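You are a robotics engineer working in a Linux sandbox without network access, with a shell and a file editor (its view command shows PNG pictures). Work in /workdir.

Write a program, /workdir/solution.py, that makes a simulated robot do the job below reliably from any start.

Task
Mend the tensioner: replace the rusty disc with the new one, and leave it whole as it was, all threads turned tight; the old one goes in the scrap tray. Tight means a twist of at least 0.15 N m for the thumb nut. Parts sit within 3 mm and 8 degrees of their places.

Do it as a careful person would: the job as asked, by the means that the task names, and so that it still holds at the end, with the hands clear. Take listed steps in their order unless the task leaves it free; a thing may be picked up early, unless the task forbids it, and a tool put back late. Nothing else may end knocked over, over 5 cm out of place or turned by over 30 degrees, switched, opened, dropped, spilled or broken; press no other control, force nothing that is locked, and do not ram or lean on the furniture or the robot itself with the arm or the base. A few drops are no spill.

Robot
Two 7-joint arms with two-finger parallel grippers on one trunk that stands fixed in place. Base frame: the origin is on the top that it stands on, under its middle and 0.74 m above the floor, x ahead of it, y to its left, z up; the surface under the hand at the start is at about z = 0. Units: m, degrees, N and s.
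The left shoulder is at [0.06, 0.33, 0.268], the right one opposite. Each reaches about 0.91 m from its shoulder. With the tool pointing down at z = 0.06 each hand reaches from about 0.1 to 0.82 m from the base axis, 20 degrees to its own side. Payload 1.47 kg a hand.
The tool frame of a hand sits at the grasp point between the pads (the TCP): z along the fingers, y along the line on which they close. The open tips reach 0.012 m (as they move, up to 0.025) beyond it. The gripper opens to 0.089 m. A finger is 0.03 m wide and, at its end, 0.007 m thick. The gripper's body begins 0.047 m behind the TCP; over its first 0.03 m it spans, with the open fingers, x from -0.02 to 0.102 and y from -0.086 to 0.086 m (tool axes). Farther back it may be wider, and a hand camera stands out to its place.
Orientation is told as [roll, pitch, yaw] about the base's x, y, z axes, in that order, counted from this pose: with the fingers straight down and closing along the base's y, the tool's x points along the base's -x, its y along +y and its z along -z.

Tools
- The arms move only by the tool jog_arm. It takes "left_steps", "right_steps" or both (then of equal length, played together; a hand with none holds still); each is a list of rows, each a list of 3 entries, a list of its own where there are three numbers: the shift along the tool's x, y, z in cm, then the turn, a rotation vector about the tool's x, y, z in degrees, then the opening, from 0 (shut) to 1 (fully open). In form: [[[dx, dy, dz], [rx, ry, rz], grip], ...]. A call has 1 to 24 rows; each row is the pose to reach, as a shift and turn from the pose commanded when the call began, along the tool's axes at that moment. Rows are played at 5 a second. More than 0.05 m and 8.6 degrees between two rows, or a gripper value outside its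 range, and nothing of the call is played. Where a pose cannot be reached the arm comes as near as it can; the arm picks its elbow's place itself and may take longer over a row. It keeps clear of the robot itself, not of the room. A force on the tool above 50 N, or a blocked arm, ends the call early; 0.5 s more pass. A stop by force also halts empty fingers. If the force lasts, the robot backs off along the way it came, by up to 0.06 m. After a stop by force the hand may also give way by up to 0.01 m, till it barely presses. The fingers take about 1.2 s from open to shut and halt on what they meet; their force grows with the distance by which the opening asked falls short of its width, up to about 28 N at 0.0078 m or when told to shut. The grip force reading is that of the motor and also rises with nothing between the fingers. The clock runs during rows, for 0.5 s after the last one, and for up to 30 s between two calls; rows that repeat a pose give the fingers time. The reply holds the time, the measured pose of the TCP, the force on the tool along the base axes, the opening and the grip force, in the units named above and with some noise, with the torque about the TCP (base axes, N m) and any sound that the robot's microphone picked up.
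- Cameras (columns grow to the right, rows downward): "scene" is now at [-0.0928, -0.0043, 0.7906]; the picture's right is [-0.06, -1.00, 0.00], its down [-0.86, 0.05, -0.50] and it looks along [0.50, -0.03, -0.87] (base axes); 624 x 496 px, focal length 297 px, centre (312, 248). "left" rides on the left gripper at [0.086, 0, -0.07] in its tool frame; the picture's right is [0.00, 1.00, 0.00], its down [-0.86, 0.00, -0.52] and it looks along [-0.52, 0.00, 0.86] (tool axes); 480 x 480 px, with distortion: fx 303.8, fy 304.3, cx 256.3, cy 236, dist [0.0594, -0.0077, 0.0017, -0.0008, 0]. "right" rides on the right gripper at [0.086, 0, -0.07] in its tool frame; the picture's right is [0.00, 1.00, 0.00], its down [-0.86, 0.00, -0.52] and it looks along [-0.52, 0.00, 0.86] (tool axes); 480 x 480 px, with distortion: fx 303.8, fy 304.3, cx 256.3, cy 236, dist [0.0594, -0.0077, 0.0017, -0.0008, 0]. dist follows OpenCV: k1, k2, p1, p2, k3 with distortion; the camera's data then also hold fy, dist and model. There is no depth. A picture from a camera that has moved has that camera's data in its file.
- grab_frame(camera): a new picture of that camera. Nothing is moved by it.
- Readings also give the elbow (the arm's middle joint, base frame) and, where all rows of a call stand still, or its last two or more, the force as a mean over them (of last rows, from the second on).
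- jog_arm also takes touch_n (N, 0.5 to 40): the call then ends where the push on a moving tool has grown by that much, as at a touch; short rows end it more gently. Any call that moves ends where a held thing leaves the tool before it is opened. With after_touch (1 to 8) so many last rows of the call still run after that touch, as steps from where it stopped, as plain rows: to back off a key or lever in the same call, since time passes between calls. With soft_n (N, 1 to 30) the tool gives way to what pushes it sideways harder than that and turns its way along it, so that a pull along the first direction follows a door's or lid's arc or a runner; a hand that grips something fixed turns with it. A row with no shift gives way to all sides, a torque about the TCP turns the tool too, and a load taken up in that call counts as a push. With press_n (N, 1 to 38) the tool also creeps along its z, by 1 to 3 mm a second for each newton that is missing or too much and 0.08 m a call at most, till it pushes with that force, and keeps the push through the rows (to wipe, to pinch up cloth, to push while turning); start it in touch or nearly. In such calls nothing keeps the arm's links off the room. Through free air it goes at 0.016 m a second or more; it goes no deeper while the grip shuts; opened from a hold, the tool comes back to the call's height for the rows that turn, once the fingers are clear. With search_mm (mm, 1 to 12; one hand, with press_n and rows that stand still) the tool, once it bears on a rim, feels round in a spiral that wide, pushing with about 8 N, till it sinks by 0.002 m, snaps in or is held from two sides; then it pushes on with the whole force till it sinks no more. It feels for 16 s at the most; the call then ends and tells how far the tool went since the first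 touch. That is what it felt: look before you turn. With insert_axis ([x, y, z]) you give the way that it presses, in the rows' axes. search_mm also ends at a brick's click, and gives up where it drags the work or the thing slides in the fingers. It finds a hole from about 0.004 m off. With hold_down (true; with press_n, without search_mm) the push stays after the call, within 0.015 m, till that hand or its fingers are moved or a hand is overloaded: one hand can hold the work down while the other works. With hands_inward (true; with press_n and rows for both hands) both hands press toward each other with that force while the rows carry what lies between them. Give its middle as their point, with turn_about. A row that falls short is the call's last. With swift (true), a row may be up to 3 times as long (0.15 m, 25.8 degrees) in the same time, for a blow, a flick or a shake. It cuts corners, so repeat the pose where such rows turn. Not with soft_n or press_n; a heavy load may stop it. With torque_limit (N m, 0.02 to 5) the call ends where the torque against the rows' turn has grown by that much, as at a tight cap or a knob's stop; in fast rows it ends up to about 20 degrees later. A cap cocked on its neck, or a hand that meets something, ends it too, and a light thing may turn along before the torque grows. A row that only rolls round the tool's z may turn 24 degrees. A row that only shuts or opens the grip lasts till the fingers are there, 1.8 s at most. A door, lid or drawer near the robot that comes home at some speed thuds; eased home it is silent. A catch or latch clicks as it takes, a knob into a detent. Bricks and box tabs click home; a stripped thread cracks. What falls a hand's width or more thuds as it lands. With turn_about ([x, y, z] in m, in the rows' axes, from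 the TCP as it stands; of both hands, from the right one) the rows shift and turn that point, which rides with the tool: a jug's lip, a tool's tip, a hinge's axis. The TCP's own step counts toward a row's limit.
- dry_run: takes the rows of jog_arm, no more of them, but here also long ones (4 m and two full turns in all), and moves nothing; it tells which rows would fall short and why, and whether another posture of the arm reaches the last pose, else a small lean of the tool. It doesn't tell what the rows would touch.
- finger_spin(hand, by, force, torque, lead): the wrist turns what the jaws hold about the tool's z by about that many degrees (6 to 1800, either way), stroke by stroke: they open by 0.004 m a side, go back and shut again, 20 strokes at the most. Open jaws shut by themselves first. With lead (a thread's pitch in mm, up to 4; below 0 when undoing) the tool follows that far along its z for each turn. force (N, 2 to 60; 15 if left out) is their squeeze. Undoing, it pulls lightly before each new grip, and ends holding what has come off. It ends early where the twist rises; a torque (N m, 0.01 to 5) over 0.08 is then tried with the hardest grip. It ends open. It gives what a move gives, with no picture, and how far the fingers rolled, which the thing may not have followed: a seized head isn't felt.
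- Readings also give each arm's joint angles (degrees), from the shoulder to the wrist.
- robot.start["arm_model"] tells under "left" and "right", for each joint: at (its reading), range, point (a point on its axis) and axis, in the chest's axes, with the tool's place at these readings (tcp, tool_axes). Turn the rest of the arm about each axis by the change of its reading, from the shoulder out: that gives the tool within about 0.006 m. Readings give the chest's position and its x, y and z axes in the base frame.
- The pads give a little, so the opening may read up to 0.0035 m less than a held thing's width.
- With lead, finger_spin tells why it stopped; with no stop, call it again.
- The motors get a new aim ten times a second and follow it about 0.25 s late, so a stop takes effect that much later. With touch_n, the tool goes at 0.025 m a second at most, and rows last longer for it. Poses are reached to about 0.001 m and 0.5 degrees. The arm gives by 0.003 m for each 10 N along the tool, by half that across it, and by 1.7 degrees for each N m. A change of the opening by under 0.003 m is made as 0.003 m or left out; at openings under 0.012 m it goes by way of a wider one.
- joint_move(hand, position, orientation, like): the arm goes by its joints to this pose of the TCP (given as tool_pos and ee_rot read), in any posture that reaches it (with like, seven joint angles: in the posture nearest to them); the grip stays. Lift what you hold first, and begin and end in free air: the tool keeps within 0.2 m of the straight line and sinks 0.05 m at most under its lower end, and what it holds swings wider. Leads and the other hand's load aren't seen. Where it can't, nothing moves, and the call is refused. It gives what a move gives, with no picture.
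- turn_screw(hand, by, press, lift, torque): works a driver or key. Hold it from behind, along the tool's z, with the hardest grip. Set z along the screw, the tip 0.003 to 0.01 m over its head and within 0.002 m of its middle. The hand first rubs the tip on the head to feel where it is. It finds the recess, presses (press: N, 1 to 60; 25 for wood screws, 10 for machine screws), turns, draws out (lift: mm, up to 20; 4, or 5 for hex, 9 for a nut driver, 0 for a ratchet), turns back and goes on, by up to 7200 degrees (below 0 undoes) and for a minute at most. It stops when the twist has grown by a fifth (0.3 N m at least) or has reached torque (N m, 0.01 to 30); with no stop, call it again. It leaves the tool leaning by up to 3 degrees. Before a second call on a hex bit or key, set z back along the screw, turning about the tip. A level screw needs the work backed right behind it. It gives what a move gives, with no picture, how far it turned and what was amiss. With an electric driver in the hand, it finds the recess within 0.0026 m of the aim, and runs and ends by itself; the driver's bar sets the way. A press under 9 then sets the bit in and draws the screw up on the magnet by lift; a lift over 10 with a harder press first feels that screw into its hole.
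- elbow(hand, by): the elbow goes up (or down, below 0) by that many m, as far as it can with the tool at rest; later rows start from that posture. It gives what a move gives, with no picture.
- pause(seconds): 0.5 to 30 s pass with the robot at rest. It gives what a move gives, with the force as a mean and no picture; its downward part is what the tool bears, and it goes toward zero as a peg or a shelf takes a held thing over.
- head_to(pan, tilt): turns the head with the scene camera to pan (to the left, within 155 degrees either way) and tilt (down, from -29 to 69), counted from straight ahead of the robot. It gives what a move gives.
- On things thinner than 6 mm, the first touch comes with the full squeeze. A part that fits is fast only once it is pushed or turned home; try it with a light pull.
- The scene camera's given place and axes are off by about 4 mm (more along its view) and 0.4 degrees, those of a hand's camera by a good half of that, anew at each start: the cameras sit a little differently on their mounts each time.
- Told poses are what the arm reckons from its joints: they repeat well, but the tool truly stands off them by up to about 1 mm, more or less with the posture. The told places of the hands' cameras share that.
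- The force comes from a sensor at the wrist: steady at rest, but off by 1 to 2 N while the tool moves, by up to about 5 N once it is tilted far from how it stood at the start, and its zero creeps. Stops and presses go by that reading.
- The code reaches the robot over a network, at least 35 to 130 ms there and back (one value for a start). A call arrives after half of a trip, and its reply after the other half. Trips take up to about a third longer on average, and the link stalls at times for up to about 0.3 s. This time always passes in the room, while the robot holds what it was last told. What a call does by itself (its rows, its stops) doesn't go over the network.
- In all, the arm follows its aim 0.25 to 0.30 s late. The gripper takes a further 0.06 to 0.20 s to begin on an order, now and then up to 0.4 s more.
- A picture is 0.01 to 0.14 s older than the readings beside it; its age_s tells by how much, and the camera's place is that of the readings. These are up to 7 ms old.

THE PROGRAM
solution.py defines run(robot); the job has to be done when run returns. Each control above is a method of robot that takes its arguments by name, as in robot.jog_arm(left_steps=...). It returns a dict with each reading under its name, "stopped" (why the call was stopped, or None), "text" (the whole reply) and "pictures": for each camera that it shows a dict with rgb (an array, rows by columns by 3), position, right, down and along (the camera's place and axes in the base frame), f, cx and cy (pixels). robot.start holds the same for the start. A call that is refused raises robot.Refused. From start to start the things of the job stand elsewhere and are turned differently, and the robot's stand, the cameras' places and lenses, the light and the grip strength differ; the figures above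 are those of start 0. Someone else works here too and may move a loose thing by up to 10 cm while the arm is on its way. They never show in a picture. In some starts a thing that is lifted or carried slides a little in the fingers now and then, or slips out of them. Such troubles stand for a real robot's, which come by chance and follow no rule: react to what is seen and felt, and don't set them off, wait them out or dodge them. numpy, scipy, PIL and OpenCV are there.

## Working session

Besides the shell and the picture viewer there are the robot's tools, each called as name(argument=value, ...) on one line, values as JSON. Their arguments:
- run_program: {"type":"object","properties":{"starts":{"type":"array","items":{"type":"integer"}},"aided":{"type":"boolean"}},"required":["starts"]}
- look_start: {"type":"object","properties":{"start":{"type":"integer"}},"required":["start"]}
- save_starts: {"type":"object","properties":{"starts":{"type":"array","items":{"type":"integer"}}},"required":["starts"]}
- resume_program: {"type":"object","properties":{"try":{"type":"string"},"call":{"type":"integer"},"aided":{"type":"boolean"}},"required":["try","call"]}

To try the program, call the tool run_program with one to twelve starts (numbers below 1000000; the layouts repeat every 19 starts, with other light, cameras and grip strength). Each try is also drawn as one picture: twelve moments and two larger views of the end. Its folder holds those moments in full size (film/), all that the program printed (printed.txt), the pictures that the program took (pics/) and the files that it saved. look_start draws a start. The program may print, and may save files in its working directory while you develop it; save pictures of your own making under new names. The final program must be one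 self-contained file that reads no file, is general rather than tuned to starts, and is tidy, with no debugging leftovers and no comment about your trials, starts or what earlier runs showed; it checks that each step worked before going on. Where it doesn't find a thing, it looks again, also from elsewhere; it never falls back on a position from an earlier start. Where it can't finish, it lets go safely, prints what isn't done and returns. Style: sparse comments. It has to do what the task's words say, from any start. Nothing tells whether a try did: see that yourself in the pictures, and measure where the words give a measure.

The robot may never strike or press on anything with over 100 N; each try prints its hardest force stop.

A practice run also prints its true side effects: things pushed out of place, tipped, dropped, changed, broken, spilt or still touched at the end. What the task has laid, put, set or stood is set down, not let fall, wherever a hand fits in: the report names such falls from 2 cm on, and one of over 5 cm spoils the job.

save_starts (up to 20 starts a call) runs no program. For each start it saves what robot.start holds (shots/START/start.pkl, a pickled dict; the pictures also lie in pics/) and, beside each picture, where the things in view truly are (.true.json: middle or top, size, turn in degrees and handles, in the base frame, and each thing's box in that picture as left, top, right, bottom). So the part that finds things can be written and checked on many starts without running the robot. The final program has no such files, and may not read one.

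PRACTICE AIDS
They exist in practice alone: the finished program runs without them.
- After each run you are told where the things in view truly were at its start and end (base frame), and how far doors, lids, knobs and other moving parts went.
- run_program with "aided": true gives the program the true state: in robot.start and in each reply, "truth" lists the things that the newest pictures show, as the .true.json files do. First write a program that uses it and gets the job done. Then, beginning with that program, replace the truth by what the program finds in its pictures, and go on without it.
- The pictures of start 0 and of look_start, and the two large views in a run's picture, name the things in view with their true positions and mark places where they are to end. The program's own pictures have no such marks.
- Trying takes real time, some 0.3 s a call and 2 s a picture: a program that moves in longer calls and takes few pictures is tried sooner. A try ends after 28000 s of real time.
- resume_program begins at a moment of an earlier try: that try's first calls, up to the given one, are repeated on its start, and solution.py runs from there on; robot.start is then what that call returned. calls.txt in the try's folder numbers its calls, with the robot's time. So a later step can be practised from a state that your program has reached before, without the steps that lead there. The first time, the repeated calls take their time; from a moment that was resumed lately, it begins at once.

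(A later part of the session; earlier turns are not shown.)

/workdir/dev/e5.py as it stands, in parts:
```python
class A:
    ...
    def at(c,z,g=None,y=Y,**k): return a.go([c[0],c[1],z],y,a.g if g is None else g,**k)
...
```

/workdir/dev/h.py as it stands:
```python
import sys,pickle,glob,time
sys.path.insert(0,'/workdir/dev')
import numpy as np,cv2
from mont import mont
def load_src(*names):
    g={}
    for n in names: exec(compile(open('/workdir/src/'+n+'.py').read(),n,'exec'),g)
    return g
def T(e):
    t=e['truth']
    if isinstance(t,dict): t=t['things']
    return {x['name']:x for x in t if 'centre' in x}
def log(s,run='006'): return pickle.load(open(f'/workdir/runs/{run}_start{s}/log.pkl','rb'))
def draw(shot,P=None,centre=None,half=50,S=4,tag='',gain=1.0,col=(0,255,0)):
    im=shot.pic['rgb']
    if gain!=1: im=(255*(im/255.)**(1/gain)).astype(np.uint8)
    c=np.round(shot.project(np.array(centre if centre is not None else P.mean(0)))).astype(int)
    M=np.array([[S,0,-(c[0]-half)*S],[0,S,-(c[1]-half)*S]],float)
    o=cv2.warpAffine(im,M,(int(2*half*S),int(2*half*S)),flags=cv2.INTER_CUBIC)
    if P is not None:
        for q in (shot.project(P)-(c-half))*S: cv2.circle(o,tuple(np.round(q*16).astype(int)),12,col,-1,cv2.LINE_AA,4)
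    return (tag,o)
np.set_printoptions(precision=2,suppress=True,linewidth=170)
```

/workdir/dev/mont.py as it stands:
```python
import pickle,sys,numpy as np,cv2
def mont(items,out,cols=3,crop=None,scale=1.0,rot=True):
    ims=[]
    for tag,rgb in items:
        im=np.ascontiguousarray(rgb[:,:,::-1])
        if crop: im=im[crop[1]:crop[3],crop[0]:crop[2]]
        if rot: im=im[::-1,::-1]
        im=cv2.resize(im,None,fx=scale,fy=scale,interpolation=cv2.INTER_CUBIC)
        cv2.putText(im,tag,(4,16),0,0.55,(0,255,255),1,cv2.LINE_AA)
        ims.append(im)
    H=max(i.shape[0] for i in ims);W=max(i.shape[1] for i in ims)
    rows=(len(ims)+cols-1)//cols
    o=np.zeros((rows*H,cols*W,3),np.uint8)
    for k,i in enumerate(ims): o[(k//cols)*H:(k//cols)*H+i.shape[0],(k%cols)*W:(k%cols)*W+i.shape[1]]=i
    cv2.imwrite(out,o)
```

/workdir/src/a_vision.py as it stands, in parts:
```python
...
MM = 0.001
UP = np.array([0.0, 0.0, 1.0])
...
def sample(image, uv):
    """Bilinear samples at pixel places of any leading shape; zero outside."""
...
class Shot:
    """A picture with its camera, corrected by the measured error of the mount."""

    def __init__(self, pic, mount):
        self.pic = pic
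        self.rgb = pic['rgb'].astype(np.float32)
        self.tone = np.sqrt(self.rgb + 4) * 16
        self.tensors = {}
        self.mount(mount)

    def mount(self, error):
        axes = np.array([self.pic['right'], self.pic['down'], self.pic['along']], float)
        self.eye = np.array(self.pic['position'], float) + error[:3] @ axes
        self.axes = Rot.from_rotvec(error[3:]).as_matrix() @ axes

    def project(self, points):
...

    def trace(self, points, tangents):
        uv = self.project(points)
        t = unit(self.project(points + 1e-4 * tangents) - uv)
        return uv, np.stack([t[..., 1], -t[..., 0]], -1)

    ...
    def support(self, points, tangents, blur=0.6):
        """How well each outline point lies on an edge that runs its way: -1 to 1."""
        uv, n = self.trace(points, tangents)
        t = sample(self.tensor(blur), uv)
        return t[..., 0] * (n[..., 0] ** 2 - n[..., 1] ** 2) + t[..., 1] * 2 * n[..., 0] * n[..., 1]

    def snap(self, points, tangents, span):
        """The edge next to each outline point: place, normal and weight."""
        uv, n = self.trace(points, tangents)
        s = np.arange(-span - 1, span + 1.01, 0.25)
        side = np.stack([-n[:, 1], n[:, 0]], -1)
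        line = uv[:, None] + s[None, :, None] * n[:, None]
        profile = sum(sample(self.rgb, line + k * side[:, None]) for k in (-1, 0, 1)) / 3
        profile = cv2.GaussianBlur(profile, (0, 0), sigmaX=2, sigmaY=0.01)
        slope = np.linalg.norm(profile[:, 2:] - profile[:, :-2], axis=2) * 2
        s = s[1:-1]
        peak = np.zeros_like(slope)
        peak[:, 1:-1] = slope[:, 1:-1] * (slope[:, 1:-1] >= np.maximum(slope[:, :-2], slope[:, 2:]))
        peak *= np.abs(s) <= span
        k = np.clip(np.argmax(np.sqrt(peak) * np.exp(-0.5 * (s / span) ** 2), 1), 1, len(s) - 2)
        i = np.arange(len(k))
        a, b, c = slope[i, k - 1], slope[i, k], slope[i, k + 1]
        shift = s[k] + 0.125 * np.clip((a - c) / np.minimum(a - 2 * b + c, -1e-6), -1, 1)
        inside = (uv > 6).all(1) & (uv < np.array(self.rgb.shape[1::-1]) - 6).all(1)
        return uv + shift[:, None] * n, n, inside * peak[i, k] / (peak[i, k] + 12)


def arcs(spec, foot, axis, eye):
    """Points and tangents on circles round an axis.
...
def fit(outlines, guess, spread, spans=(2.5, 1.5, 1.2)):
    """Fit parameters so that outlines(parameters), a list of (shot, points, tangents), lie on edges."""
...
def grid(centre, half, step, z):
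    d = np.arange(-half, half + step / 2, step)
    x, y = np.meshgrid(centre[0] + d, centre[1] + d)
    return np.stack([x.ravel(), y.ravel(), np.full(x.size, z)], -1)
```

View /workdir/v/a.png

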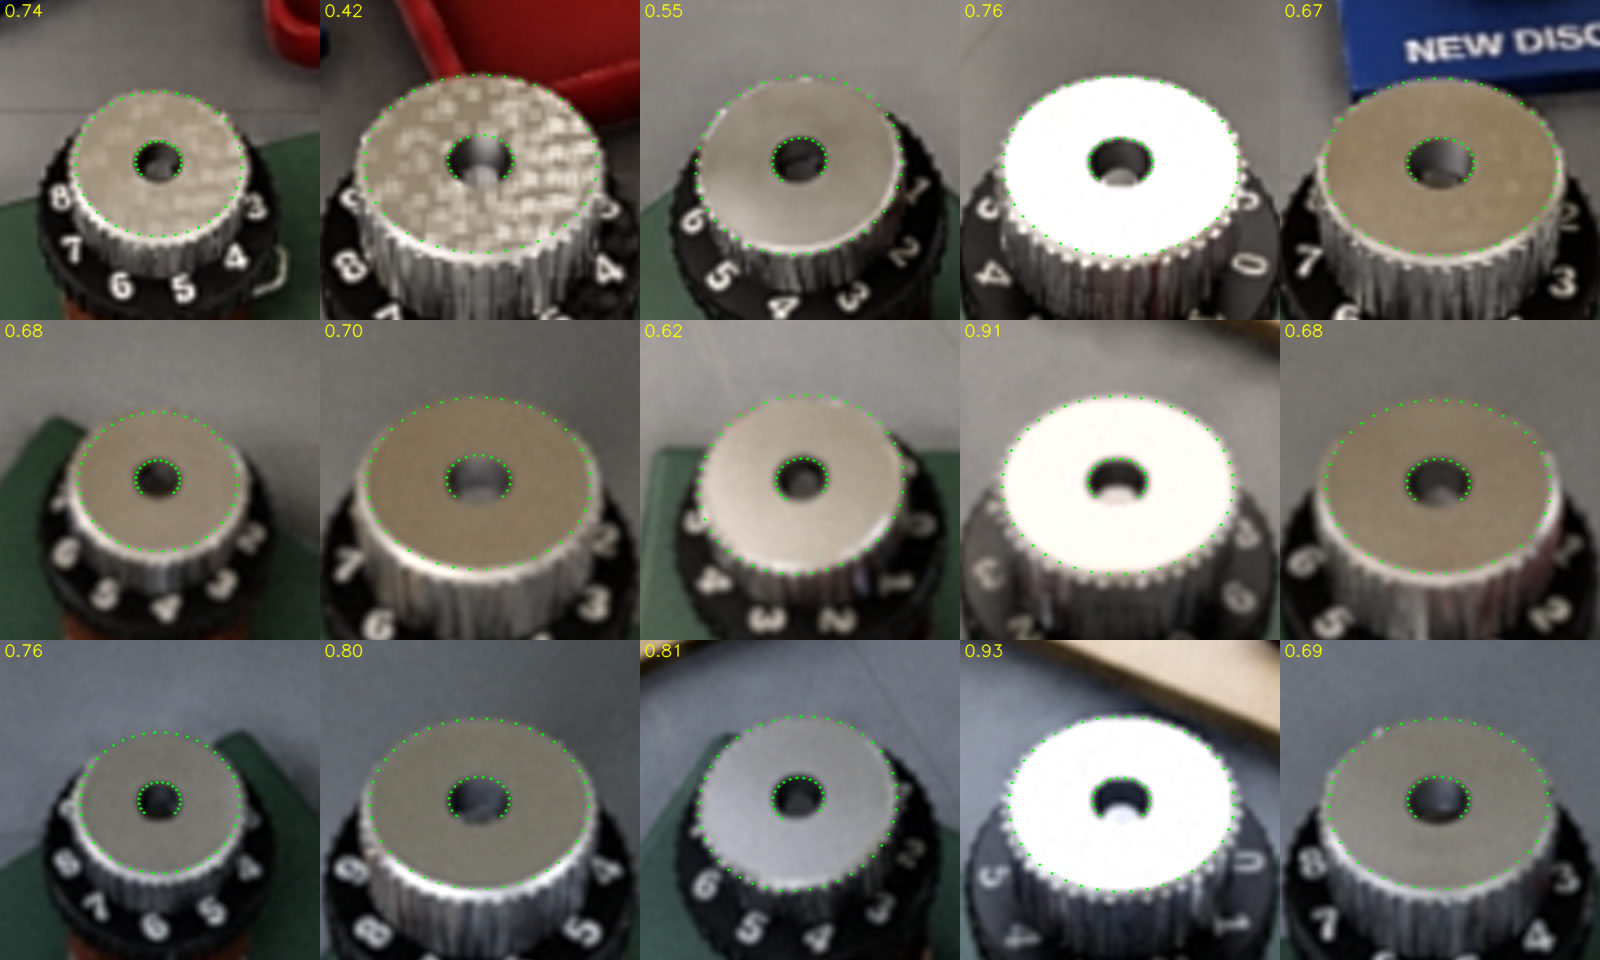

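```bash
cd /workdir; cat > dev/cal.py <<'E'
from h import *
globals().update(load_src('a_vision'))
def calib(L):
    b=np.array(T(L[2])['tensioner block']['centre'][:2])
    shots=[Shot(e['pic'],np.zeros(6)) for e in L[2:7]]
    uv=[]
    for sh in shots:
        G=grid(b,0.012,0.0005,0); sc=sh.support(*arcs([(11.5,99,0,180),(3.3,99,0,180)],G,UP,sh.eye)).mean(-1); c=G[sc.argmax()]
        c=fit(lambda x:[(sh,*arcs([(x[2],99,0,180)],at(x,0),UP,sh.eye))],[c[0],c[1],3.25],[.003,.003,0.15])
        uv.append(sh.project(at(c,.099)))
    def res(x):
        r=[]
        for sh,u in zip(shots,uv):
            sh.mount(x[:6]); r+=list((sh.project(at(x[6:],.099))-u)/0.3)
        return np.r_[r,x[:3]/0.003,x[3:6]/0.005]
    o=least_squares(res,np.r_[np.zeros(6),b],x_scale=0.001)
    return o.x[:6],o.x[6:],o.fun[:10]*0.3,b
E
cat > /tmp/c2.py <<'E'
import sys; sys.path.insert(0,'/workdir/dev')
from cal import *
it=[]
SP={'thumb nut':[(11.3,12,0,180),(3.3,12,0,180),(12,0.7,0,90)],'number ring':[(16.8,9,0,180),(3.3,9,0,180),(17.5,0.7,0,90)],
'spring cup':[(12.5,9,0,130),(12.5,0,0,90),(8.5,23,0,180),(6.5,23,0,180)],'new disc':[(16,5,0,180),(3.3,5,0,180),(16,2,0,90)]}
for s in range(1,9):
    L=log(s); m,P,r,b=calib(L); print(s,m[:3]*1000,np.degrees(m[3:]),(P-b)*1000,r)
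    if s not in (2,4,7): continue
    for i,n in((9,'thumb nut'),(13,'number ring'),(17,'spring cup'),(23,'new disc')):
        sh=Shot(L[i]['pic'],m); t=T(L[i])[n]; c=at(t['centre'],t['foot_top_z'][0])
        it.append(draw(sh,arcs(SP[n],c,UP,sh.eye)[0],half=48,S=3.3,tag=n,gain=1.5))
    for i in (19,26):
        sh=Shot(L[i]['pic'],m)
        it.append(draw(sh,arcs([(16,45,0,90),(16,55,0,180),(3,96,0,180)][::2 if i==19 else 1],at(P,0),UP,sh.eye)[0],centre=at(P,.065),half=48,S=3.3,tag=n,gain=1.2))
mont(it,'/workdir/v/a.png',cols=6)
E
python3 /tmp/c2.py
```

```text
1 [ 1.67 -0.04  4.2 ] [ 0.04 -0.02 -0.13] [0.3  0.46] [-0.05 -0.08  0.03  0.01  0.07  0.21  0.03 -0.09 -0.07 -0.03]
2 [-0.21  0.15  3.93] [ 0.13 -0.1  -0.01] [-0.55  0.28] [ 0.1   0.13  0.11 -0.01 -0.04 -0.05  0.02  0.13 -0.18 -0.16]
3 [ 2.46 -0.21  1.9 ] [ 0.07 -0.13 -0.07] [-0.17 -0.96] [ 0.03  0.05  0.1  -0.3   0.04  0.03  0.11 -0.01 -0.25  0.25]
4 [0.72 1.56 3.09] [-0.14 -0.11 -0.04] [-0.26 -0.14] [ 0.25 -0.22 -0.07  0.17 -0.27  0.13  0.1   0.03  0.02 -0.14]
5 [-0.51 -0.84  1.66] [ 0.04 -0.2  -0.16] [0.07 0.06] [ 0.13  0.03 -0.07  0.14  0.04  0.03 -0.06 -0.01 -0.01 -0.18]
6 [ 0.1  -1.41 -0.13] [0.07 0.06 0.02] [ 0.34 -0.21] [-0.13  0.11  0.   -0.02  0.12 -0.04 -0.06 -0.03  0.05  0.  ]
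7 [-0.2   2.23 -1.04] [0.12 0.13 0.06] [ 0.04 -0.25] [-0.18  0.09  0.25 -0.22  0.11 -0.03  0.04  0.07 -0.26  0.12]
8 [-0.4   0.28  3.03] [-0.1   0.24  0.29] [-0.18 -0.86] [ 0.06 -0.06 -0.15  0.2  -0.36 -0.06  0.04  0.06  0.36 -0.16]
```

View /workdir/v/a.png

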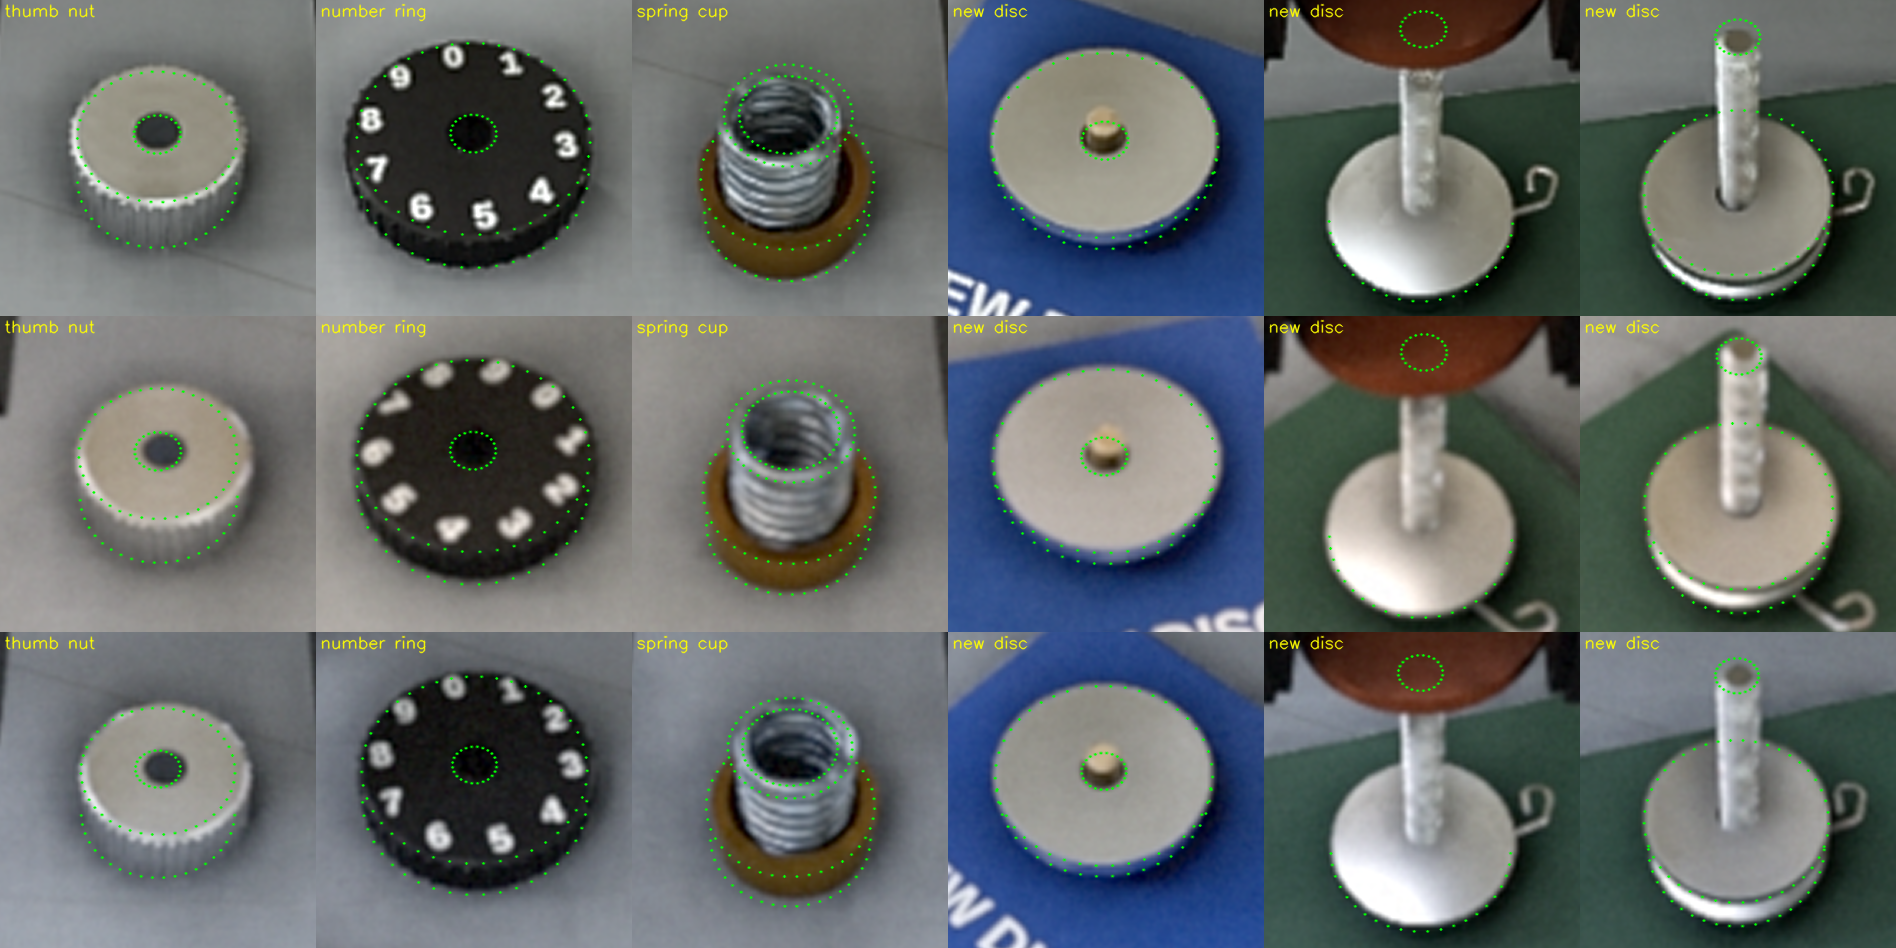

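```bash
cd /workdir; cat > /tmp/c3.py <<'E'
import sys; sys.path.insert(0,'/workdir/dev')
from cal import *
import collections
D=collections.defaultdict(list)
for s in range(1,9):
    L=log(s); m,P,r,b=calib(L)
    im=L[0]['pic']['rgb'][:260].reshape(-1,3).astype(float)+4; wb=np.median(im/im.mean(1,keepdims=True),0); 
    print(s,wb,np.median(im.mean(1)),end=' | ')
    for e in L:
        if e['cam']!='left': continue
        sh=Shot(e['pic'],m); t=T(e); lvl=np.median(sh.rgb[230:].mean(2)) ; im=(sh.rgb+4)/wb
        lvl=np.median(sh.rgb[:260].mean(2))
        def add(k,Pt):
            uv=sh.project(Pt)
            if (uv>5).all() and (uv[:,0]<475).all() and (uv[:,1]<280).all():
                c=np.median(sample(im.astype(np.float32),uv),0); D[k].append(np.r_[np.log(c[0]/c[1]),np.log(c[2]/c[1]),c.mean()/lvl])
        def ring(n,r,z,a0=0,a1=180): return arcs([(r,z,a0,a1)],at(t[n]['centre'],t[n]['foot_top_z'][0]),UP,sh.eye)[0]
        if 'tensioner block' in t: add('block',ring('tensioner block',34,25,0,120))
        if 'spare disc holder' in t: add('holder',ring('spare disc holder',28,8))
        if 'scrap tray' in t: add('tray',ring('scrap tray',25,4))
        for n,r,z in(('thumb nut',7,12),('number ring',7,9),('new disc',10,5),('rusty disc',10,5)):
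            if n in t and t[n]['foot_top_z'][0]<0.02 and t[n]['tilt']<3: add(n,ring(n,r,z))
        for n,r,z in(('spring cup',12.4,5),('tension spring',8.3,14)):
            if n in t and t[n]['foot_top_z'][0]<0.01: add(n,ring(n,r,z,0,60))
print()
for k,v in D.items():
    v=np.array(v); print('%-15s'%k,len(v),'r/g',np.percentile(v[:,0],[0,5,50,95,100]),'b/g',np.percentile(v[:,1],[0,5,50,95,100]),'lum',np.percentile(v[:,2],[0,5,50,95,100]))
import json
for s in range(19):
    r=pickle.load(open(f'/workdir/shots/{s}/start.pkl','rb')); t={x['name']:x for x in json.load(open(f'/workdir/shots/{s}/pics/000_scene.true.json'))['things'] if 'centre' in x}
    lf=t.get('tensioner leaflet')
    print(s,np.array(r['left_tool_pos']),np.array(r['right_tool_pos']),int(r['left_joint angles'][6]),'leaf',lf and (round(lf['centre'][0]-lf['size'][1]/2,3),lf['centre'][1],lf['yaw']),'blk',t['tensioner block']['centre'][:2])
print(r['arm_model']['left'])
E
python3 /tmp/c3.py
```

```text
1 [1.04 1.   0.96] 150.66666666666666 | 2 [0.98 1.02 1.  ] 114.33333333333333 | 3 [1.01 1.02 0.97] 133.0 | 4 [1.03 1.   0.96] 120.0 | 5 [0.98 1.02 1.  ] 109.0 | 6 [0.94 0.99 1.07] 104.0 | 7 [0.94 0.99 1.07] 135.66666666666666 | 8 [0.97 0.99 1.04] 121.66666666666667 | 
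holder          59 r/g [-0.7  -0.68 -0.58 -0.52 -0.5 ] b/g [0.72 0.73 0.79 0.85 0.86] lum [0.41 0.5  0.57 0.7  0.84]
tray            36 r/g [0.86 1.4  1.66 1.88 2.07] b/g [-0.14 -0.06  0.01  0.06  0.07] lum [0.32 0.45 0.64 0.74 0.98]
new disc        52 r/g [0.02 0.03 0.06 0.07 0.08] b/g [-0.15 -0.14 -0.07 -0.04 -0.02] lum [1.01 1.09 1.3  1.61 1.74]
block           173 r/g [-0.39 -0.37 -0.34 -0.23 -0.19] b/g [-0.25 -0.23 -0.2  -0.16 -0.12] lum [0.42 0.47 0.55 0.68 0.87]
thumb nut       61 r/g [0.02 0.02 0.05 0.08 0.1 ] b/g [-0.17 -0.14 -0.11  0.    0.02] lum [0.8  0.93 1.34 1.67 1.94]
number ring     56 r/g [0.   0.01 0.03 0.11 0.15] b/g [-0.18 -0.15 -0.01  0.03  0.06] lum [0.11 0.11 0.2  0.73 0.75]
spring cup      38 r/g [0.08 0.19 0.43 1.48 1.98] b/g [-1.31 -1.19 -1.03 -0.25 -0.11] lum [0.15 0.17 0.25 0.36 0.49]
tension spring  37 r/g [-0.1  -0.09 -0.05 -0.01  0.03] b/g [-0.01  0.    0.05  0.07  0.09] lum [0.51 0.55 0.68 1.03 1.06]
rusty disc      24 r/g [0.67 0.7  0.76 0.87 0.91] b/g [-1.24 -0.97 -0.53 -0.48 -0.46] lum [0.3  0.32 0.64 0.76 0.76]
0 [0.42 0.2  0.25] [ 0.37 -0.13  0.34] -155 leaf (0.489, -0.079, -90.0) blk [0.32, 0.036]
1 [0.46 0.27 0.26] [ 0.38 -0.11  0.3 ] -136 leaf (0.502, 0.138, -86.0) blk [0.179, 0.044]
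2 [0.46 0.24 0.28] [ 0.38 -0.1   0.29] -149 leaf (0.521, 0.008, -87.0) blk [0.396, 0.058]
3 [0.43 0.18 0.26] [ 0.38 -0.08  0.3 ] -141 leaf (0.469, -0.018, -87.0) blk [0.328, 0.053]
4 [0.42 0.33 0.28] [ 0.51 -0.1   0.25] -144 leaf (0.525, 0.14, -90.0) blk [0.344, 0.1]
5 [0.42 0.2  0.29] [ 0.38 -0.1   0.3 ] -154 leaf (0.454, 0.059, -91.0) blk [0.313, 0.057]
6 [0.38 0.26 0.36] [ 0.44 -0.15  0.28] -136 leaf (0.472, -0.027, -92.0) blk [0.303, 0.065]
7 [0.4  0.36 0.3 ] [ 0.46 -0.03  0.32] -146 leaf (0.472, 0.118, -90.0) blk [0.313, 0.128]
8 [0.4  0.24 0.29] [ 0.44 -0.14  0.26] -157 leaf (0.422, 0.043, -88.0) blk [0.315, 0.077]
9 [0.42 0.2  0.3 ] [ 0.36 -0.16  0.33] -154 leaf (0.495, 0.0, -91.0) blk [0.335, 0.034]
10 [0.38 0.26 0.29] [ 0.45 -0.12  0.25] -158 leaf (0.435, 0.076, -90.0) blk [0.298, 0.053]
11 [0.41 0.22 0.31] [ 0.39 -0.07  0.32] -135 leaf (0.416, 0.095, -88.0) blk [0.264, 0.07]
12 [0.39 0.36 0.29] [ 0.38 -0.08  0.34] 155 leaf (0.396, 0.022, -89.0) blk [0.302, 0.101]
13 [0.38 0.36 0.29] [0.51 0.02 0.27] 158 leaf (0.404, 0.181, -92.0) blk [0.222, 0.125]
14 [0.4  0.24 0.31] [ 0.45 -0.11  0.25] -134 leaf (0.467, 0.076, -94.0) blk [0.374, 0.084]
15 [0.45 0.45 0.26] [ 0.39 -0.03  0.31] 155 leaf (0.502, 0.143, -88.0) blk [0.313, 0.125]
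16 [0.43 0.18 0.3 ] [ 0.38 -0.1   0.32] -153 leaf (0.449, 0.106, -93.0) blk [0.352, 0.051]
17 [0.41 0.27 0.28] [ 0.36 -0.14  0.31] -162 leaf (0.459, 0.16, -91.0) blk [0.352, 0.06]
18 [0.45 0.44 0.25] [ 0.46 -0.02  0.26] 159 leaf (0.529, 0.128, -88.0) blk [0.215, 0.118]
{'at': [-39.65, -13.9, 22.1, 126.3, 5.65, 66.71, 159.71], 'range': [[-175.0, 175.0], [-116.0, 118.0], [-175.0, 175.0], [-3.0, 181.0], [-175.0, 175.0], [-95.0, 178.0], [-175.0, 175.0]], 'point': [[0.06, 0.33, 0.0], [0.06, 0.33, 0.0], [0.0058, 0.2851, 0.2845], [0.0548, 0.3, 0.2961], [0.3809, 0.413, 0.2316], [0.3809, 0.413, 0.2316], [0.4522, 0.4395, 0.1346]], 'axis': [[0.0, 0.0, -1.0], [-0.638, 0.77, 0.0], [0.185, 0.1533, -0.9707], [-0.31, 0.9464, 0.0904], [-0.8611, -0.3198, 0.3953], [-0.3482, 0.9374, 0.0], [0.0, 0.0, 1.0]], 'slides': [False, False, False, False, False, False, False], 'tcp': [0.4522, 0.4395, -0.0152], 'tool_axes': [[-1.0, -0.0015, 0.0], [-0.0015, 1.0, 0.0], [0.0, 0.0, -1.0]]}
```

```bash
cd /workdir; python3 - <<'E'
s=open('src/a_vision.py').read()
s=s.replace("inside * peak[i, k] / (peak[i, k] + 12)","inside * peak[i, k] ** 2 / (peak[i, k] ** 2 + 80)")
s=s.replace('''    def __init__(self, pic, mount):
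        self.pic = pic
        self.rgb = pic['rgb'].astype(np.float32)
''','''    def __init__(self, pic, mount, white=1.0, gap=0.0888):
        self.pic, self.gap = pic, gap
        self.rgb = (pic['rgb'] / white).astype(np.float32)
        self.level = np.median(self.rgb[:270]) + 4
''')
s=s.replace('''    def trace(self''','''    def sees(self, points):
        """Whether points lie in the picture and clear of the fingers."""
        u, v = np.moveaxis(self.project(points), -1, 0)
        rows, cols = self.rgb.shape[:2]
        clear = (v < self.pic['cy'] + 40) | (np.abs(u - self.pic['cx']) < 1200 * self.gap - 10)
        return (u > 3) & (u < cols - 4) & (v > 3) & (v < rows - 4) & clear

    def colour(self, points):
        """Log of red over green, log of blue over green, and brightness against the table."""
        r, g, b = np.moveaxis(sample(self.rgb, self.project(points)) + 4, -1, 0)
        return np.log(r / g), np.log(b / g), (r + g + b) / 3 / self.level

    def trace(self''')
open('src/a_vision.py','w').write(s)
E
cat > src/b_models.py <<'E'
def green(r, b, light):
    return (r < -0.11) & (r > -0.7) & (b < -0.06) & (light < 1.3)


def blue(r, b, light):
    return (b > 0.35) & (r < -0.1)


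def red(r, b, light):
    return (r > 0.55) & (b > -0.3)


def rust(r, b, light):
    return (r > 0.3) & (b < -0.2)


def brass(r, b, light):
    return (r - b > 0.65) & (r > -0.05)


def black(r, b, light):
    return (light < 0.42) & (np.abs(r) < 0.5) & (np.abs(r - b) < 0.65) & ~green(r, b, light)


def steel(r, b, light):
    return (np.abs(r) < 0.2) & (b < 0.2) & (b > -0.4) & (light > 0.35)


class Part:
    """A round part. Sizes in mm; arcs as in arcs(), seen from above and from below."""

    def __init__(self, name, radius, height, seat, tips, paint, patch, above, below=None):
        self.name, self.paint, self.patch = name, paint, patch
        self.radius, self.height, self.seat, self.tips = radius * MM, height * MM, seat * MM, tips * MM
        self.above, self.below = above, below

    def outline(self, foot, axis, eye, spec=None):
        foot, axis = np.asarray(foot, float), np.asarray(axis, float)
        if spec is None:
            spec = self.above
            if axis @ (eye - foot.reshape(-1, 3).mean(0)) < self.height / 2:
                spec, foot, axis = self.below or self.above, foot + self.height * axis, -axis
        return arcs(spec, foot, axis, eye)

    def score(self, shot, foot, axis=UP, spec=None, blur=0.6):
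        edges = shot.support(*self.outline(foot, axis, shot.eye, spec), blur).mean(-1)
        paint = self.paint(*shot.colour(arcs(self.patch, foot, axis, shot.eye)[0])).mean(-1)
        return edges - np.maximum(0.7 - paint, 0)


DISC_ABOVE = [(16, 5, 0, 180), (3.3, 5, 0, 180)]
DISC_BELOW = [(16, 3, 85, 180), (16, 0, 0, 85), (3.3, 5, 0, 180)]
NUT = Part('thumb nut', 12, 12, 87, 1.5, steel, [(7.5, 12, 0, 180)],
           [(11.6, 12, 0, 180), (3.25, 12, 0, 180), (12, 0.7, 0, 80)])
RING = Part('number ring', 17.5, 9, 78, 1.2, black, [(17.5, 4.5, 0, 70)],
            [(17.2, 8.8, 85, 180), (17.3, 0.4, 0, 85)])
SPRING = Part('spring', 8.5, 20, 58, 7, steel, [(8.5, 12, 0, 60), (8.5, 16, 0, 60)],
              [(8.2, 19, 90, 180), (8.4, 17, 0, 60), (8.4, 13, 0, 60)])
CUP = Part('spring cup', 12.5, 9, 55, 1.2, brass, [(12.5, 4.5, 0, 70)],
           [(12.4, 0.3, 0, 85), (12.4, 8.8, 80, 125), (10.3, 9, 0, 90)],
           [(12.4, 9, 0, 180), (3.3, 9, 0, 180), (12.4, 0.3, 0, 85)])
OLD = Part('rusty disc', 16, 5, 50, 0.4, rust, [(10, 5, 0, 150)], DISC_ABOVE, DISC_BELOW)
NEW = Part('new disc', 16, 5, 50, -4, steel, [(10, 5, 0, 150)], DISC_ABOVE, DISC_BELOW)


def locate(shot, part, near, half, axis=UP, spec=None):
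    """The foot of a part that rests at near's height within half of it, and how well it matches."""
    foot = np.array(near, float)
    for half, step, blur in ((half, 1.2 * MM, 1.2), (1.5 * MM, 0.3 * MM, 0.6)):
        feet = grid(foot, half, step, foot[2])
        foot = feet[np.argmax(part.score(shot, feet, axis, spec, blur))]
    xy = fit(lambda x: [(shot, *part.outline(at(x, foot[2]), axis, shot.eye, spec))], foot[:2], [MM, MM], (1.5, 1.2))
    return at(xy, foot[2]), float(part.score(shot, foot, axis, spec))
E
cat > /tmp/c4.py <<'E'
import sys; sys.path.insert(0,'/workdir/dev')
from cal import *
globals().update(load_src('a_vision','b_models'))
import collections
PN={'thumb nut':NUT,'number ring':RING,'spring cup':CUP,'tension spring':SPRING,'rusty disc':OLD,'new disc':NEW}
D=collections.defaultdict(list)
t0=time.time()
for s in range(1,9):
    L=log(s); m,P,r,b=calib(L)
    im=L[0]['pic']['rgb'][:260].reshape(-1,3).astype(float)+4; wb=np.median(im/im.mean(1,keepdims=True),0)
    for e in L:
        if e['cam']!='left': continue
        w=e['tag'].split(' ',1)
        if w[0] not in('laid','high','before','on','tray'): continue
        n=w[1] if len(w)>1 else 'rusty disc'
        sh=Shot(e['pic'],m,wb); t=T(e)
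        for n in [n]+(['tension spring'] if 'cup' in n else []):
            if n not in t or t[n]['tilt']>5: continue
            c=at(t[n]['centre'],t[n]['foot_top_z'][0])
            f,sc=locate(sh,PN[n],c+[.004,-.003,0],0.012)
            d=(f-c)[:2]*1000
            if c[2]>0.04: d=(f[:2]-P)*1000
            other=max((locate(sh,p,c+[.004,-.003,PN[n].height-p.height],0.012)[1],p.name) for k,p in PN.items() if k!=n and not('cup' in n and k=='tension spring'))
            empty=locate(sh,PN[n],c+[-.05,0,0],0.012)[1]
            k=(n,w[0],c[2]>0.04)
            D[k].append([sc,d[0],d[1],other[0],empty])
for k,v in sorted(D.items()):
    v=np.array(v); print('%-40s'%(k,),len(v),'score',np.percentile(v[:,0],[0,50]),'dx,dy mean',v[:,1:3].mean(0),'sd',v[:,1:3].std(0),'max',np.abs(v[:,1:3]).max().round(1),'other',v[:,3].max().round(2),'empty',v[:,4].max().round(2))
print(time.time()-t0)
E
python3 /tmp/c4.py
```

```text
('new disc', 'before', np.False_)        8 score [0.79 0.82] dx,dy mean [-0.06  0.01] sd [0.63 0.28] max 1.0 other 0.41 empty 0.17
('new disc', 'high', np.False_)          8 score [0.81 0.82] dx,dy mean [ 0.17 -0.21] sd [0.38 0.45] max 0.9 other 0.41 empty 0.16
('new disc', 'on', np.True_)             7 score [0.56 0.6 ] dx,dy mean [ 0.28 -0.11] sd [0.57 0.36] max 1.0 other 0.52 empty 0.1
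('number ring', 'before', np.False_)     7 score [0.48 0.86] dx,dy mean [0.32 1.27] sd [0.46 3.91] max 10.8 other 0.38 empty 0.05
('number ring', 'before', np.True_)      8 score [0.61 0.74] dx,dy mean [0.12 0.07] sd [0.18 0.22] max 0.4 other 0.38 empty -0.28
('number ring', 'high', np.False_)       7 score [0.81 0.83] dx,dy mean [ 0.05 -0.16] sd [0.37 0.45] max 0.8 other 0.51 empty 0.04
('number ring', 'laid', np.False_)       8 score [0.77 0.86] dx,dy mean [ 0.21 -0.33] sd [0.43 0.68] max 1.4 other 0.4 empty 0.06
('number ring', 'on', np.False_)         1 score [0.35 0.35] dx,dy mean [-1.22 -3.58] sd [0. 0.] max 3.6 other 0.08 empty -0.51
('number ring', 'on', np.True_)          6 score [0.66 0.75] dx,dy mean [0.15 0.1 ] sd [0.46 0.44] max 0.8 other 0.42 empty -0.26
('rusty disc', 'before', np.True_)       8 score [0.42 0.61] dx,dy mean [-0.04  0.16] sd [0.44 0.5 ] max 0.8 other 0.68 empty -0.52
('rusty disc', 'tray', np.False_)        8 score [0.5  0.93] dx,dy mean [-0.07 -0.42] sd [0.83 0.71] max 1.5 other 0.78 empty -0.58
('spring cup', 'before', np.False_)      7 score [0.76 0.88] dx,dy mean [0.04 0.11] sd [0.59 0.59] max 1.1 other 0.58 empty -0.23
('spring cup', 'before', np.True_)       8 score [0.74 0.8 ] dx,dy mean [0.07 0.1 ] sd [0.1  0.23] max 0.4 other 0.47 empty -0.41
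('spring cup', 'high', np.False_)        7 score [0.76 0.89] dx,dy mean [0.36 0.16] sd [0.79 0.52] max 1.5 other 0.72 empty -0.16
('spring cup', 'laid', np.False_)        7 score [0.86 0.88] dx,dy mean [0.3  0.14] sd [0.46 0.44] max 1.3 other 0.6 empty -0.24
('spring cup', 'on', np.True_)           7 score [0.7  0.73] dx,dy mean [ 0.07 -0.15] sd [0.94 0.57] max 1.5 other 0.45 empty -0.4
('tension spring', 'before', np.False_)  7 score [0.49 0.58] dx,dy mean [-0.34 -0.33] sd [2.18 1.2 ] max 4.0 other 0.78 empty 0.44
('tension spring', 'before', np.True_)   8 score [0.39 0.41] dx,dy mean [-1.11 -0.48] sd [2.74 0.98] max 3.9 other 0.79 empty 0.29
('tension spring', 'high', np.False_)    7 score [0.62 0.67] dx,dy mean [-1.72 -0.84] sd [1.89 0.51] max 3.8 other 0.86 empty 0.48
('tension spring', 'laid', np.False_)    7 score [0.5 0.6] dx,dy mean [-0.86 -0.49] sd [1.92 0.73] max 4.4 other 0.79 empty 0.44
('tension spring', 'on', np.True_)       7 score [0.38 0.44] dx,dy mean [ 0.09 -0.16] sd [2.95 0.94] max 4.2 other 0.77 empty 0.29
('thumb nut', 'before', np.False_)       7 score [0.78 0.79] dx,dy mean [0.4  0.14] sd [0.46 0.5 ] max 1.3 other 0.68 empty 0.04
('thumb nut', 'high', np.False_)         7 score [0.77 0.8 ] dx,dy mean [ 0.34 -0.2 ] sd [0.66 0.65] max 1.2 other 0.74 empty 0.05
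('thumb nut', 'laid', np.False_)         8 score [0.77 0.8 ] dx,dy mean [ 0.58 -0.31] sd [0.46 0.66] max 1.4 other 0.69 empty 0.04
17.85706329345703
```

```bash
cd /workdir; cat >> src/b_models.py <<'E'


def turned(yaw):
    c, s = np.cos(np.radians(yaw)), np.sin(np.radians(yaw))
    return np.array([[c, -s, 0], [s, c, 0], [0, 0, 1.0]])


class Slab:
    """A coloured box on the table; sizes in mm."""

    def __init__(self, name, length, width, height, paint):
        self.name, self.paint = name, paint
        self.half, self.height = np.array([length, width]) * MM / 2, height * MM
        self.xy, self.yaw = None, 0.0

    def distance(self, points):
        local = (np.asarray(points)[..., :2] - self.xy) @ turned(self.yaw)[:2, :2]
        return np.linalg.norm(np.maximum(np.abs(local) - self.half, 0), axis=-1)

    def candidates(self, shot, near, half, count=1):
        """Best matches of the top face as (score, xy, yaw)."""
        step, reach = 2 * MM, 40
        points = grid(near, half + reach * step, step, self.height * 0.8)
        n = int(round(np.sqrt(len(points))))
        mask = (self.paint(*shot.colour(points)) & shot.sees(points)).reshape(n, n).astype(np.float32)
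        offsets = grid((0, 0), reach * step, step, 0)
        best, yaws = np.zeros((n, n), np.float32), np.zeros((n, n))
        for yaw in range(0, 180, 5):
            out = (np.abs(offsets @ turned(yaw))[:, :2] - self.half).max(1).reshape(2 * reach + 1, -1)
            inside, border = (out < 0) & (out > -0.012), (out > 0.002) & (out < 0.014)
            score = cv2.filter2D(mask, -1, inside / inside.sum() - border / border.sum())
            yaws[score > best] = yaw
            best = np.maximum(best, score)
        found, best = [], best.ravel()
        for _ in range(count):
            i = np.argmax(best)
            found.append((float(best[i]), points[i, :2], yaws.flat[i]))
            best[np.linalg.norm(points - points[i], axis=1) < 0.05] = 0
        return found


BLOCK_FACE = [(16, 45.7, 0, 80)]
WHOLE = [(11.6, 99, 0, 180), (3.25, 99, 0, 180), (17.3, 78.4, 0, 80)] + BLOCK_FACE


def find_post(shot, near, half):
    """The post's place from the fixed lower disc's near edge, which stands out against the block."""
    xy = np.array(near[:2], float)
    for half, step in ((half, MM), (1.2 * MM, 0.3 * MM)):
        feet = grid(xy, half, step, 0)
        outer, inner = (green(*shot.colour(arcs([(r, 45.7, 0, 80)], feet, UP, shot.eye)[0])).mean(-1)
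                        for r in (17.5, 15.0))
        score = (shot.support(*arcs(BLOCK_FACE, feet, UP, shot.eye)).mean(-1) + outer - inner) / 2
        xy = feet[np.argmax(score), :2]
    return fit(lambda x: [(shot, *arcs(BLOCK_FACE, at(x, 0), UP, shot.eye))], xy, [MM, MM], (1.2, 1.0)), score.max()


def table_mask(shot, points):
    """Whether table points show bare table."""
    smooth = np.log(cv2.GaussianBlur(shot.rgb, (0, 0), 1.3) + 10)
    slope = np.sqrt(sum(cv2.Sobel(smooth, cv2.CV_32F, *d, scale=1 / 8) ** 2 for d in ((1, 0), (0, 1))).mean(2))
    uv = shot.project(points)
    r, g, b = np.moveaxis(sample(smooth, uv), -1, 0)
    light = np.exp(g) / (shot.level + 6)
    return (sample(slope, uv) < 0.035) & (np.abs(r - g) < 0.1) & (np.abs(b - g) < 0.1) & (light > 0.5)
E
cat > /tmp/c5.py <<'E'
import sys; sys.path.insert(0,'/workdir/dev')
from cal import *
globals().update(load_src('a_vision','b_models'))
it=[]
for s in range(1,9):
    L=log(s); m,P,r,b=calib(L)
    im=L[0]['pic']['rgb'][:260].reshape(-1,3).astype(float)+4; wb=np.median(im/im.mean(1,keepdims=True),0)
    sh=Shot(L[0]['pic'],np.zeros(6),wb); t=T(L[0]); t0=time.time()
    for n,sl in(('tensioner block',Slab('b',100,80,25,green)),('spare disc holder',Slab('h',70,70,8,blue)),('scrap tray',Slab('t',100,80,18,red))):
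        c=sl.candidates(sh,(0.33,0.03),0.26,3)
        ex=''
        if n=='tensioner block':
            for sc,xy,yaw in c:
                G=grid(xy,0.012,0.001,0); ex+=' %.2f'%sh.support(*arcs(WHOLE,G,UP,sh.eye)).mean(-1).max()
        print(s,n[-6:],np.array([x[0] for x in c]),(c[0][1]-t[n]['centre'][:2])*1000 if n in t else None,(c[0][2]-t[n]['yaw']+45)%90-45 if n in t else None,ex,end=' | ')
    print(round(time.time()-t0,1))
    G=grid((0.33,0.03),0.26,0.002,0); n=261
    o=sample(sh.rgb,sh.project(G)).reshape(n,n,3).clip(0,255); ok=(table_mask(sh,G)&sh.sees(G)).reshape(n,n)
    o[~ok]=o[~ok]*0.5+[120,0,120]
    it.append((str(s),o.astype(np.uint8).transpose(1,0,2)))
    ds=[];sc=[]
    for e in L[2:]:
        if np.hypot(*(np.array(e['read']['left_tool_pos'][:2])-P))<0.025 and e['tag']!='end':
            sh=Shot(e['pic'],m,wb); xy,q=find_post(sh,P+[.004,.003],0.01)
            if abs(e['read']['left_ee_rot'][2]-20)<2: ds.append((xy-P)*1000)
            sc.append(q)
    ds=np.array(ds); print('    post',len(ds),ds.mean(0),ds.std(0),np.abs(ds-ds[0]).max(0),'score',np.sort(sc)[:4],'false',max(find_post(sh,P+d,0.01)[1] for d in np.array([[.03,0],[0,.03],[-.03,0],[.02,-.03],[-.05,0]])).round(2))
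mont(it,'/workdir/v/a.png',cols=4,scale=1.7)
E
python3 /tmp/c5.py
```

```text
1  block [0.62 0.37 0.32] [403. -70.] -15.0  0.18 0.20 0.28 | 1 holder [0.9  0.25 0.25] [-2. -3.] -2.0  | 1 p tray [0.99 0.3  0.3 ] [ 0. -3.] 0.0  | 0.5
    post 15 [ 0.12 -0.16] [0.17 0.15] [0.35 0.48] score [0.86 0.93 0.95 0.95] false 0.47
2  block [0.85 0.38 0.32] [-2.  0.] 1.0  0.72 0.14 0.09 | 2 holder [0.89 0.26 0.21] [-3. -1.] -2.0  | 2 p tray [0.98 0.31 0.29] [0. 1.] 0.0  | 0.5
    post 15 [0.46 0.22] [0.3  0.13] [0.98 0.54] score [0.8  0.94 0.95 0.95] false 0.48
3  block [0.92 0.33 0.29] [ 0. -5.] 2.0  0.84 0.14 0.13 | 3 holder [0.9  0.24 0.22] [-2. -4.] 0.0  | 3 p tray [0.89 0.28 0.26] [ 2. -3.] 0.0  | 0.5
    post 15 [0.54 0.38] [0.52 0.33] [1.06 0.88] score [0.79 0.94 0.96 0.96] false 0.53
4  block [0.87 0.65 0.4 ] [-2.  0.] 0.0  0.81 0.26 0.23 | 4 holder [0.85 0.23 0.23] [-4. -1.] 1.0  | 4 p tray [0.99 0.3  0.3 ] [-2. -1.] 0.0  | 0.5
    post 15 [0.08 0.14] [0.31 0.14] [0.98 0.41] score [0.7  0.87 0.89 0.91] false 0.51
5  block [0.92 0.61 0.36] [ 1. -1.] -2.0  0.84 0.17 0.15 | 5 holder [0.91 0.23 0.22] [-2. -1.] -1.0  | 5 p tray [0.87 0.27 0.25] [ 2. -1.] 0.0  | 0.5
    post 15 [0.59 0.24] [0.18 0.18] [0.49 0.7 ] score [0.87 0.89 0.91 0.91] false 0.51
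6  block [0.97 0.32 0.31] [ 3. -1.] 2.0  0.80 0.14 0.16 | 6 holder [0.88 0.25 0.24] [1. 1.] 2.0  | 6 p tray [0.92 0.29 0.28] [4. 1.] 0.0  | 0.5
    post 15 [0.46 0.21] [0.26 0.17] [0.55 0.49] score [0.69 0.87 0.89 0.92] false 0.42
7  block [0.85 0.78 0.35] [-1. -2.] 1.0  0.84 0.18 0.17 | 7 holder [0.89 0.25 0.23] [-3.  1.] 2.0  | 7 p tray [0.92 0.28 0.28] [2. 1.] 0.0  | 0.5
    post 15 [0.53 0.01] [0.18 0.13] [0.52 0.27] score [0.75 0.9  0.95 0.97] false 0.52
8  block [0.98 0.51 0.32] [1. 1.] 0.0  0.79 0.13 0.13 | 8 holder [0.9  0.24 0.23] [-2.  1.] -1.0  | 8 p tray [0.39 0.38 0.15] [2. 1.] 0.0  | 0.5
    post 15 [0.4  0.08] [0.11 0.11] [0.31 0.42] score [0.72 0.89 0.92 0.92] false 0.38
```

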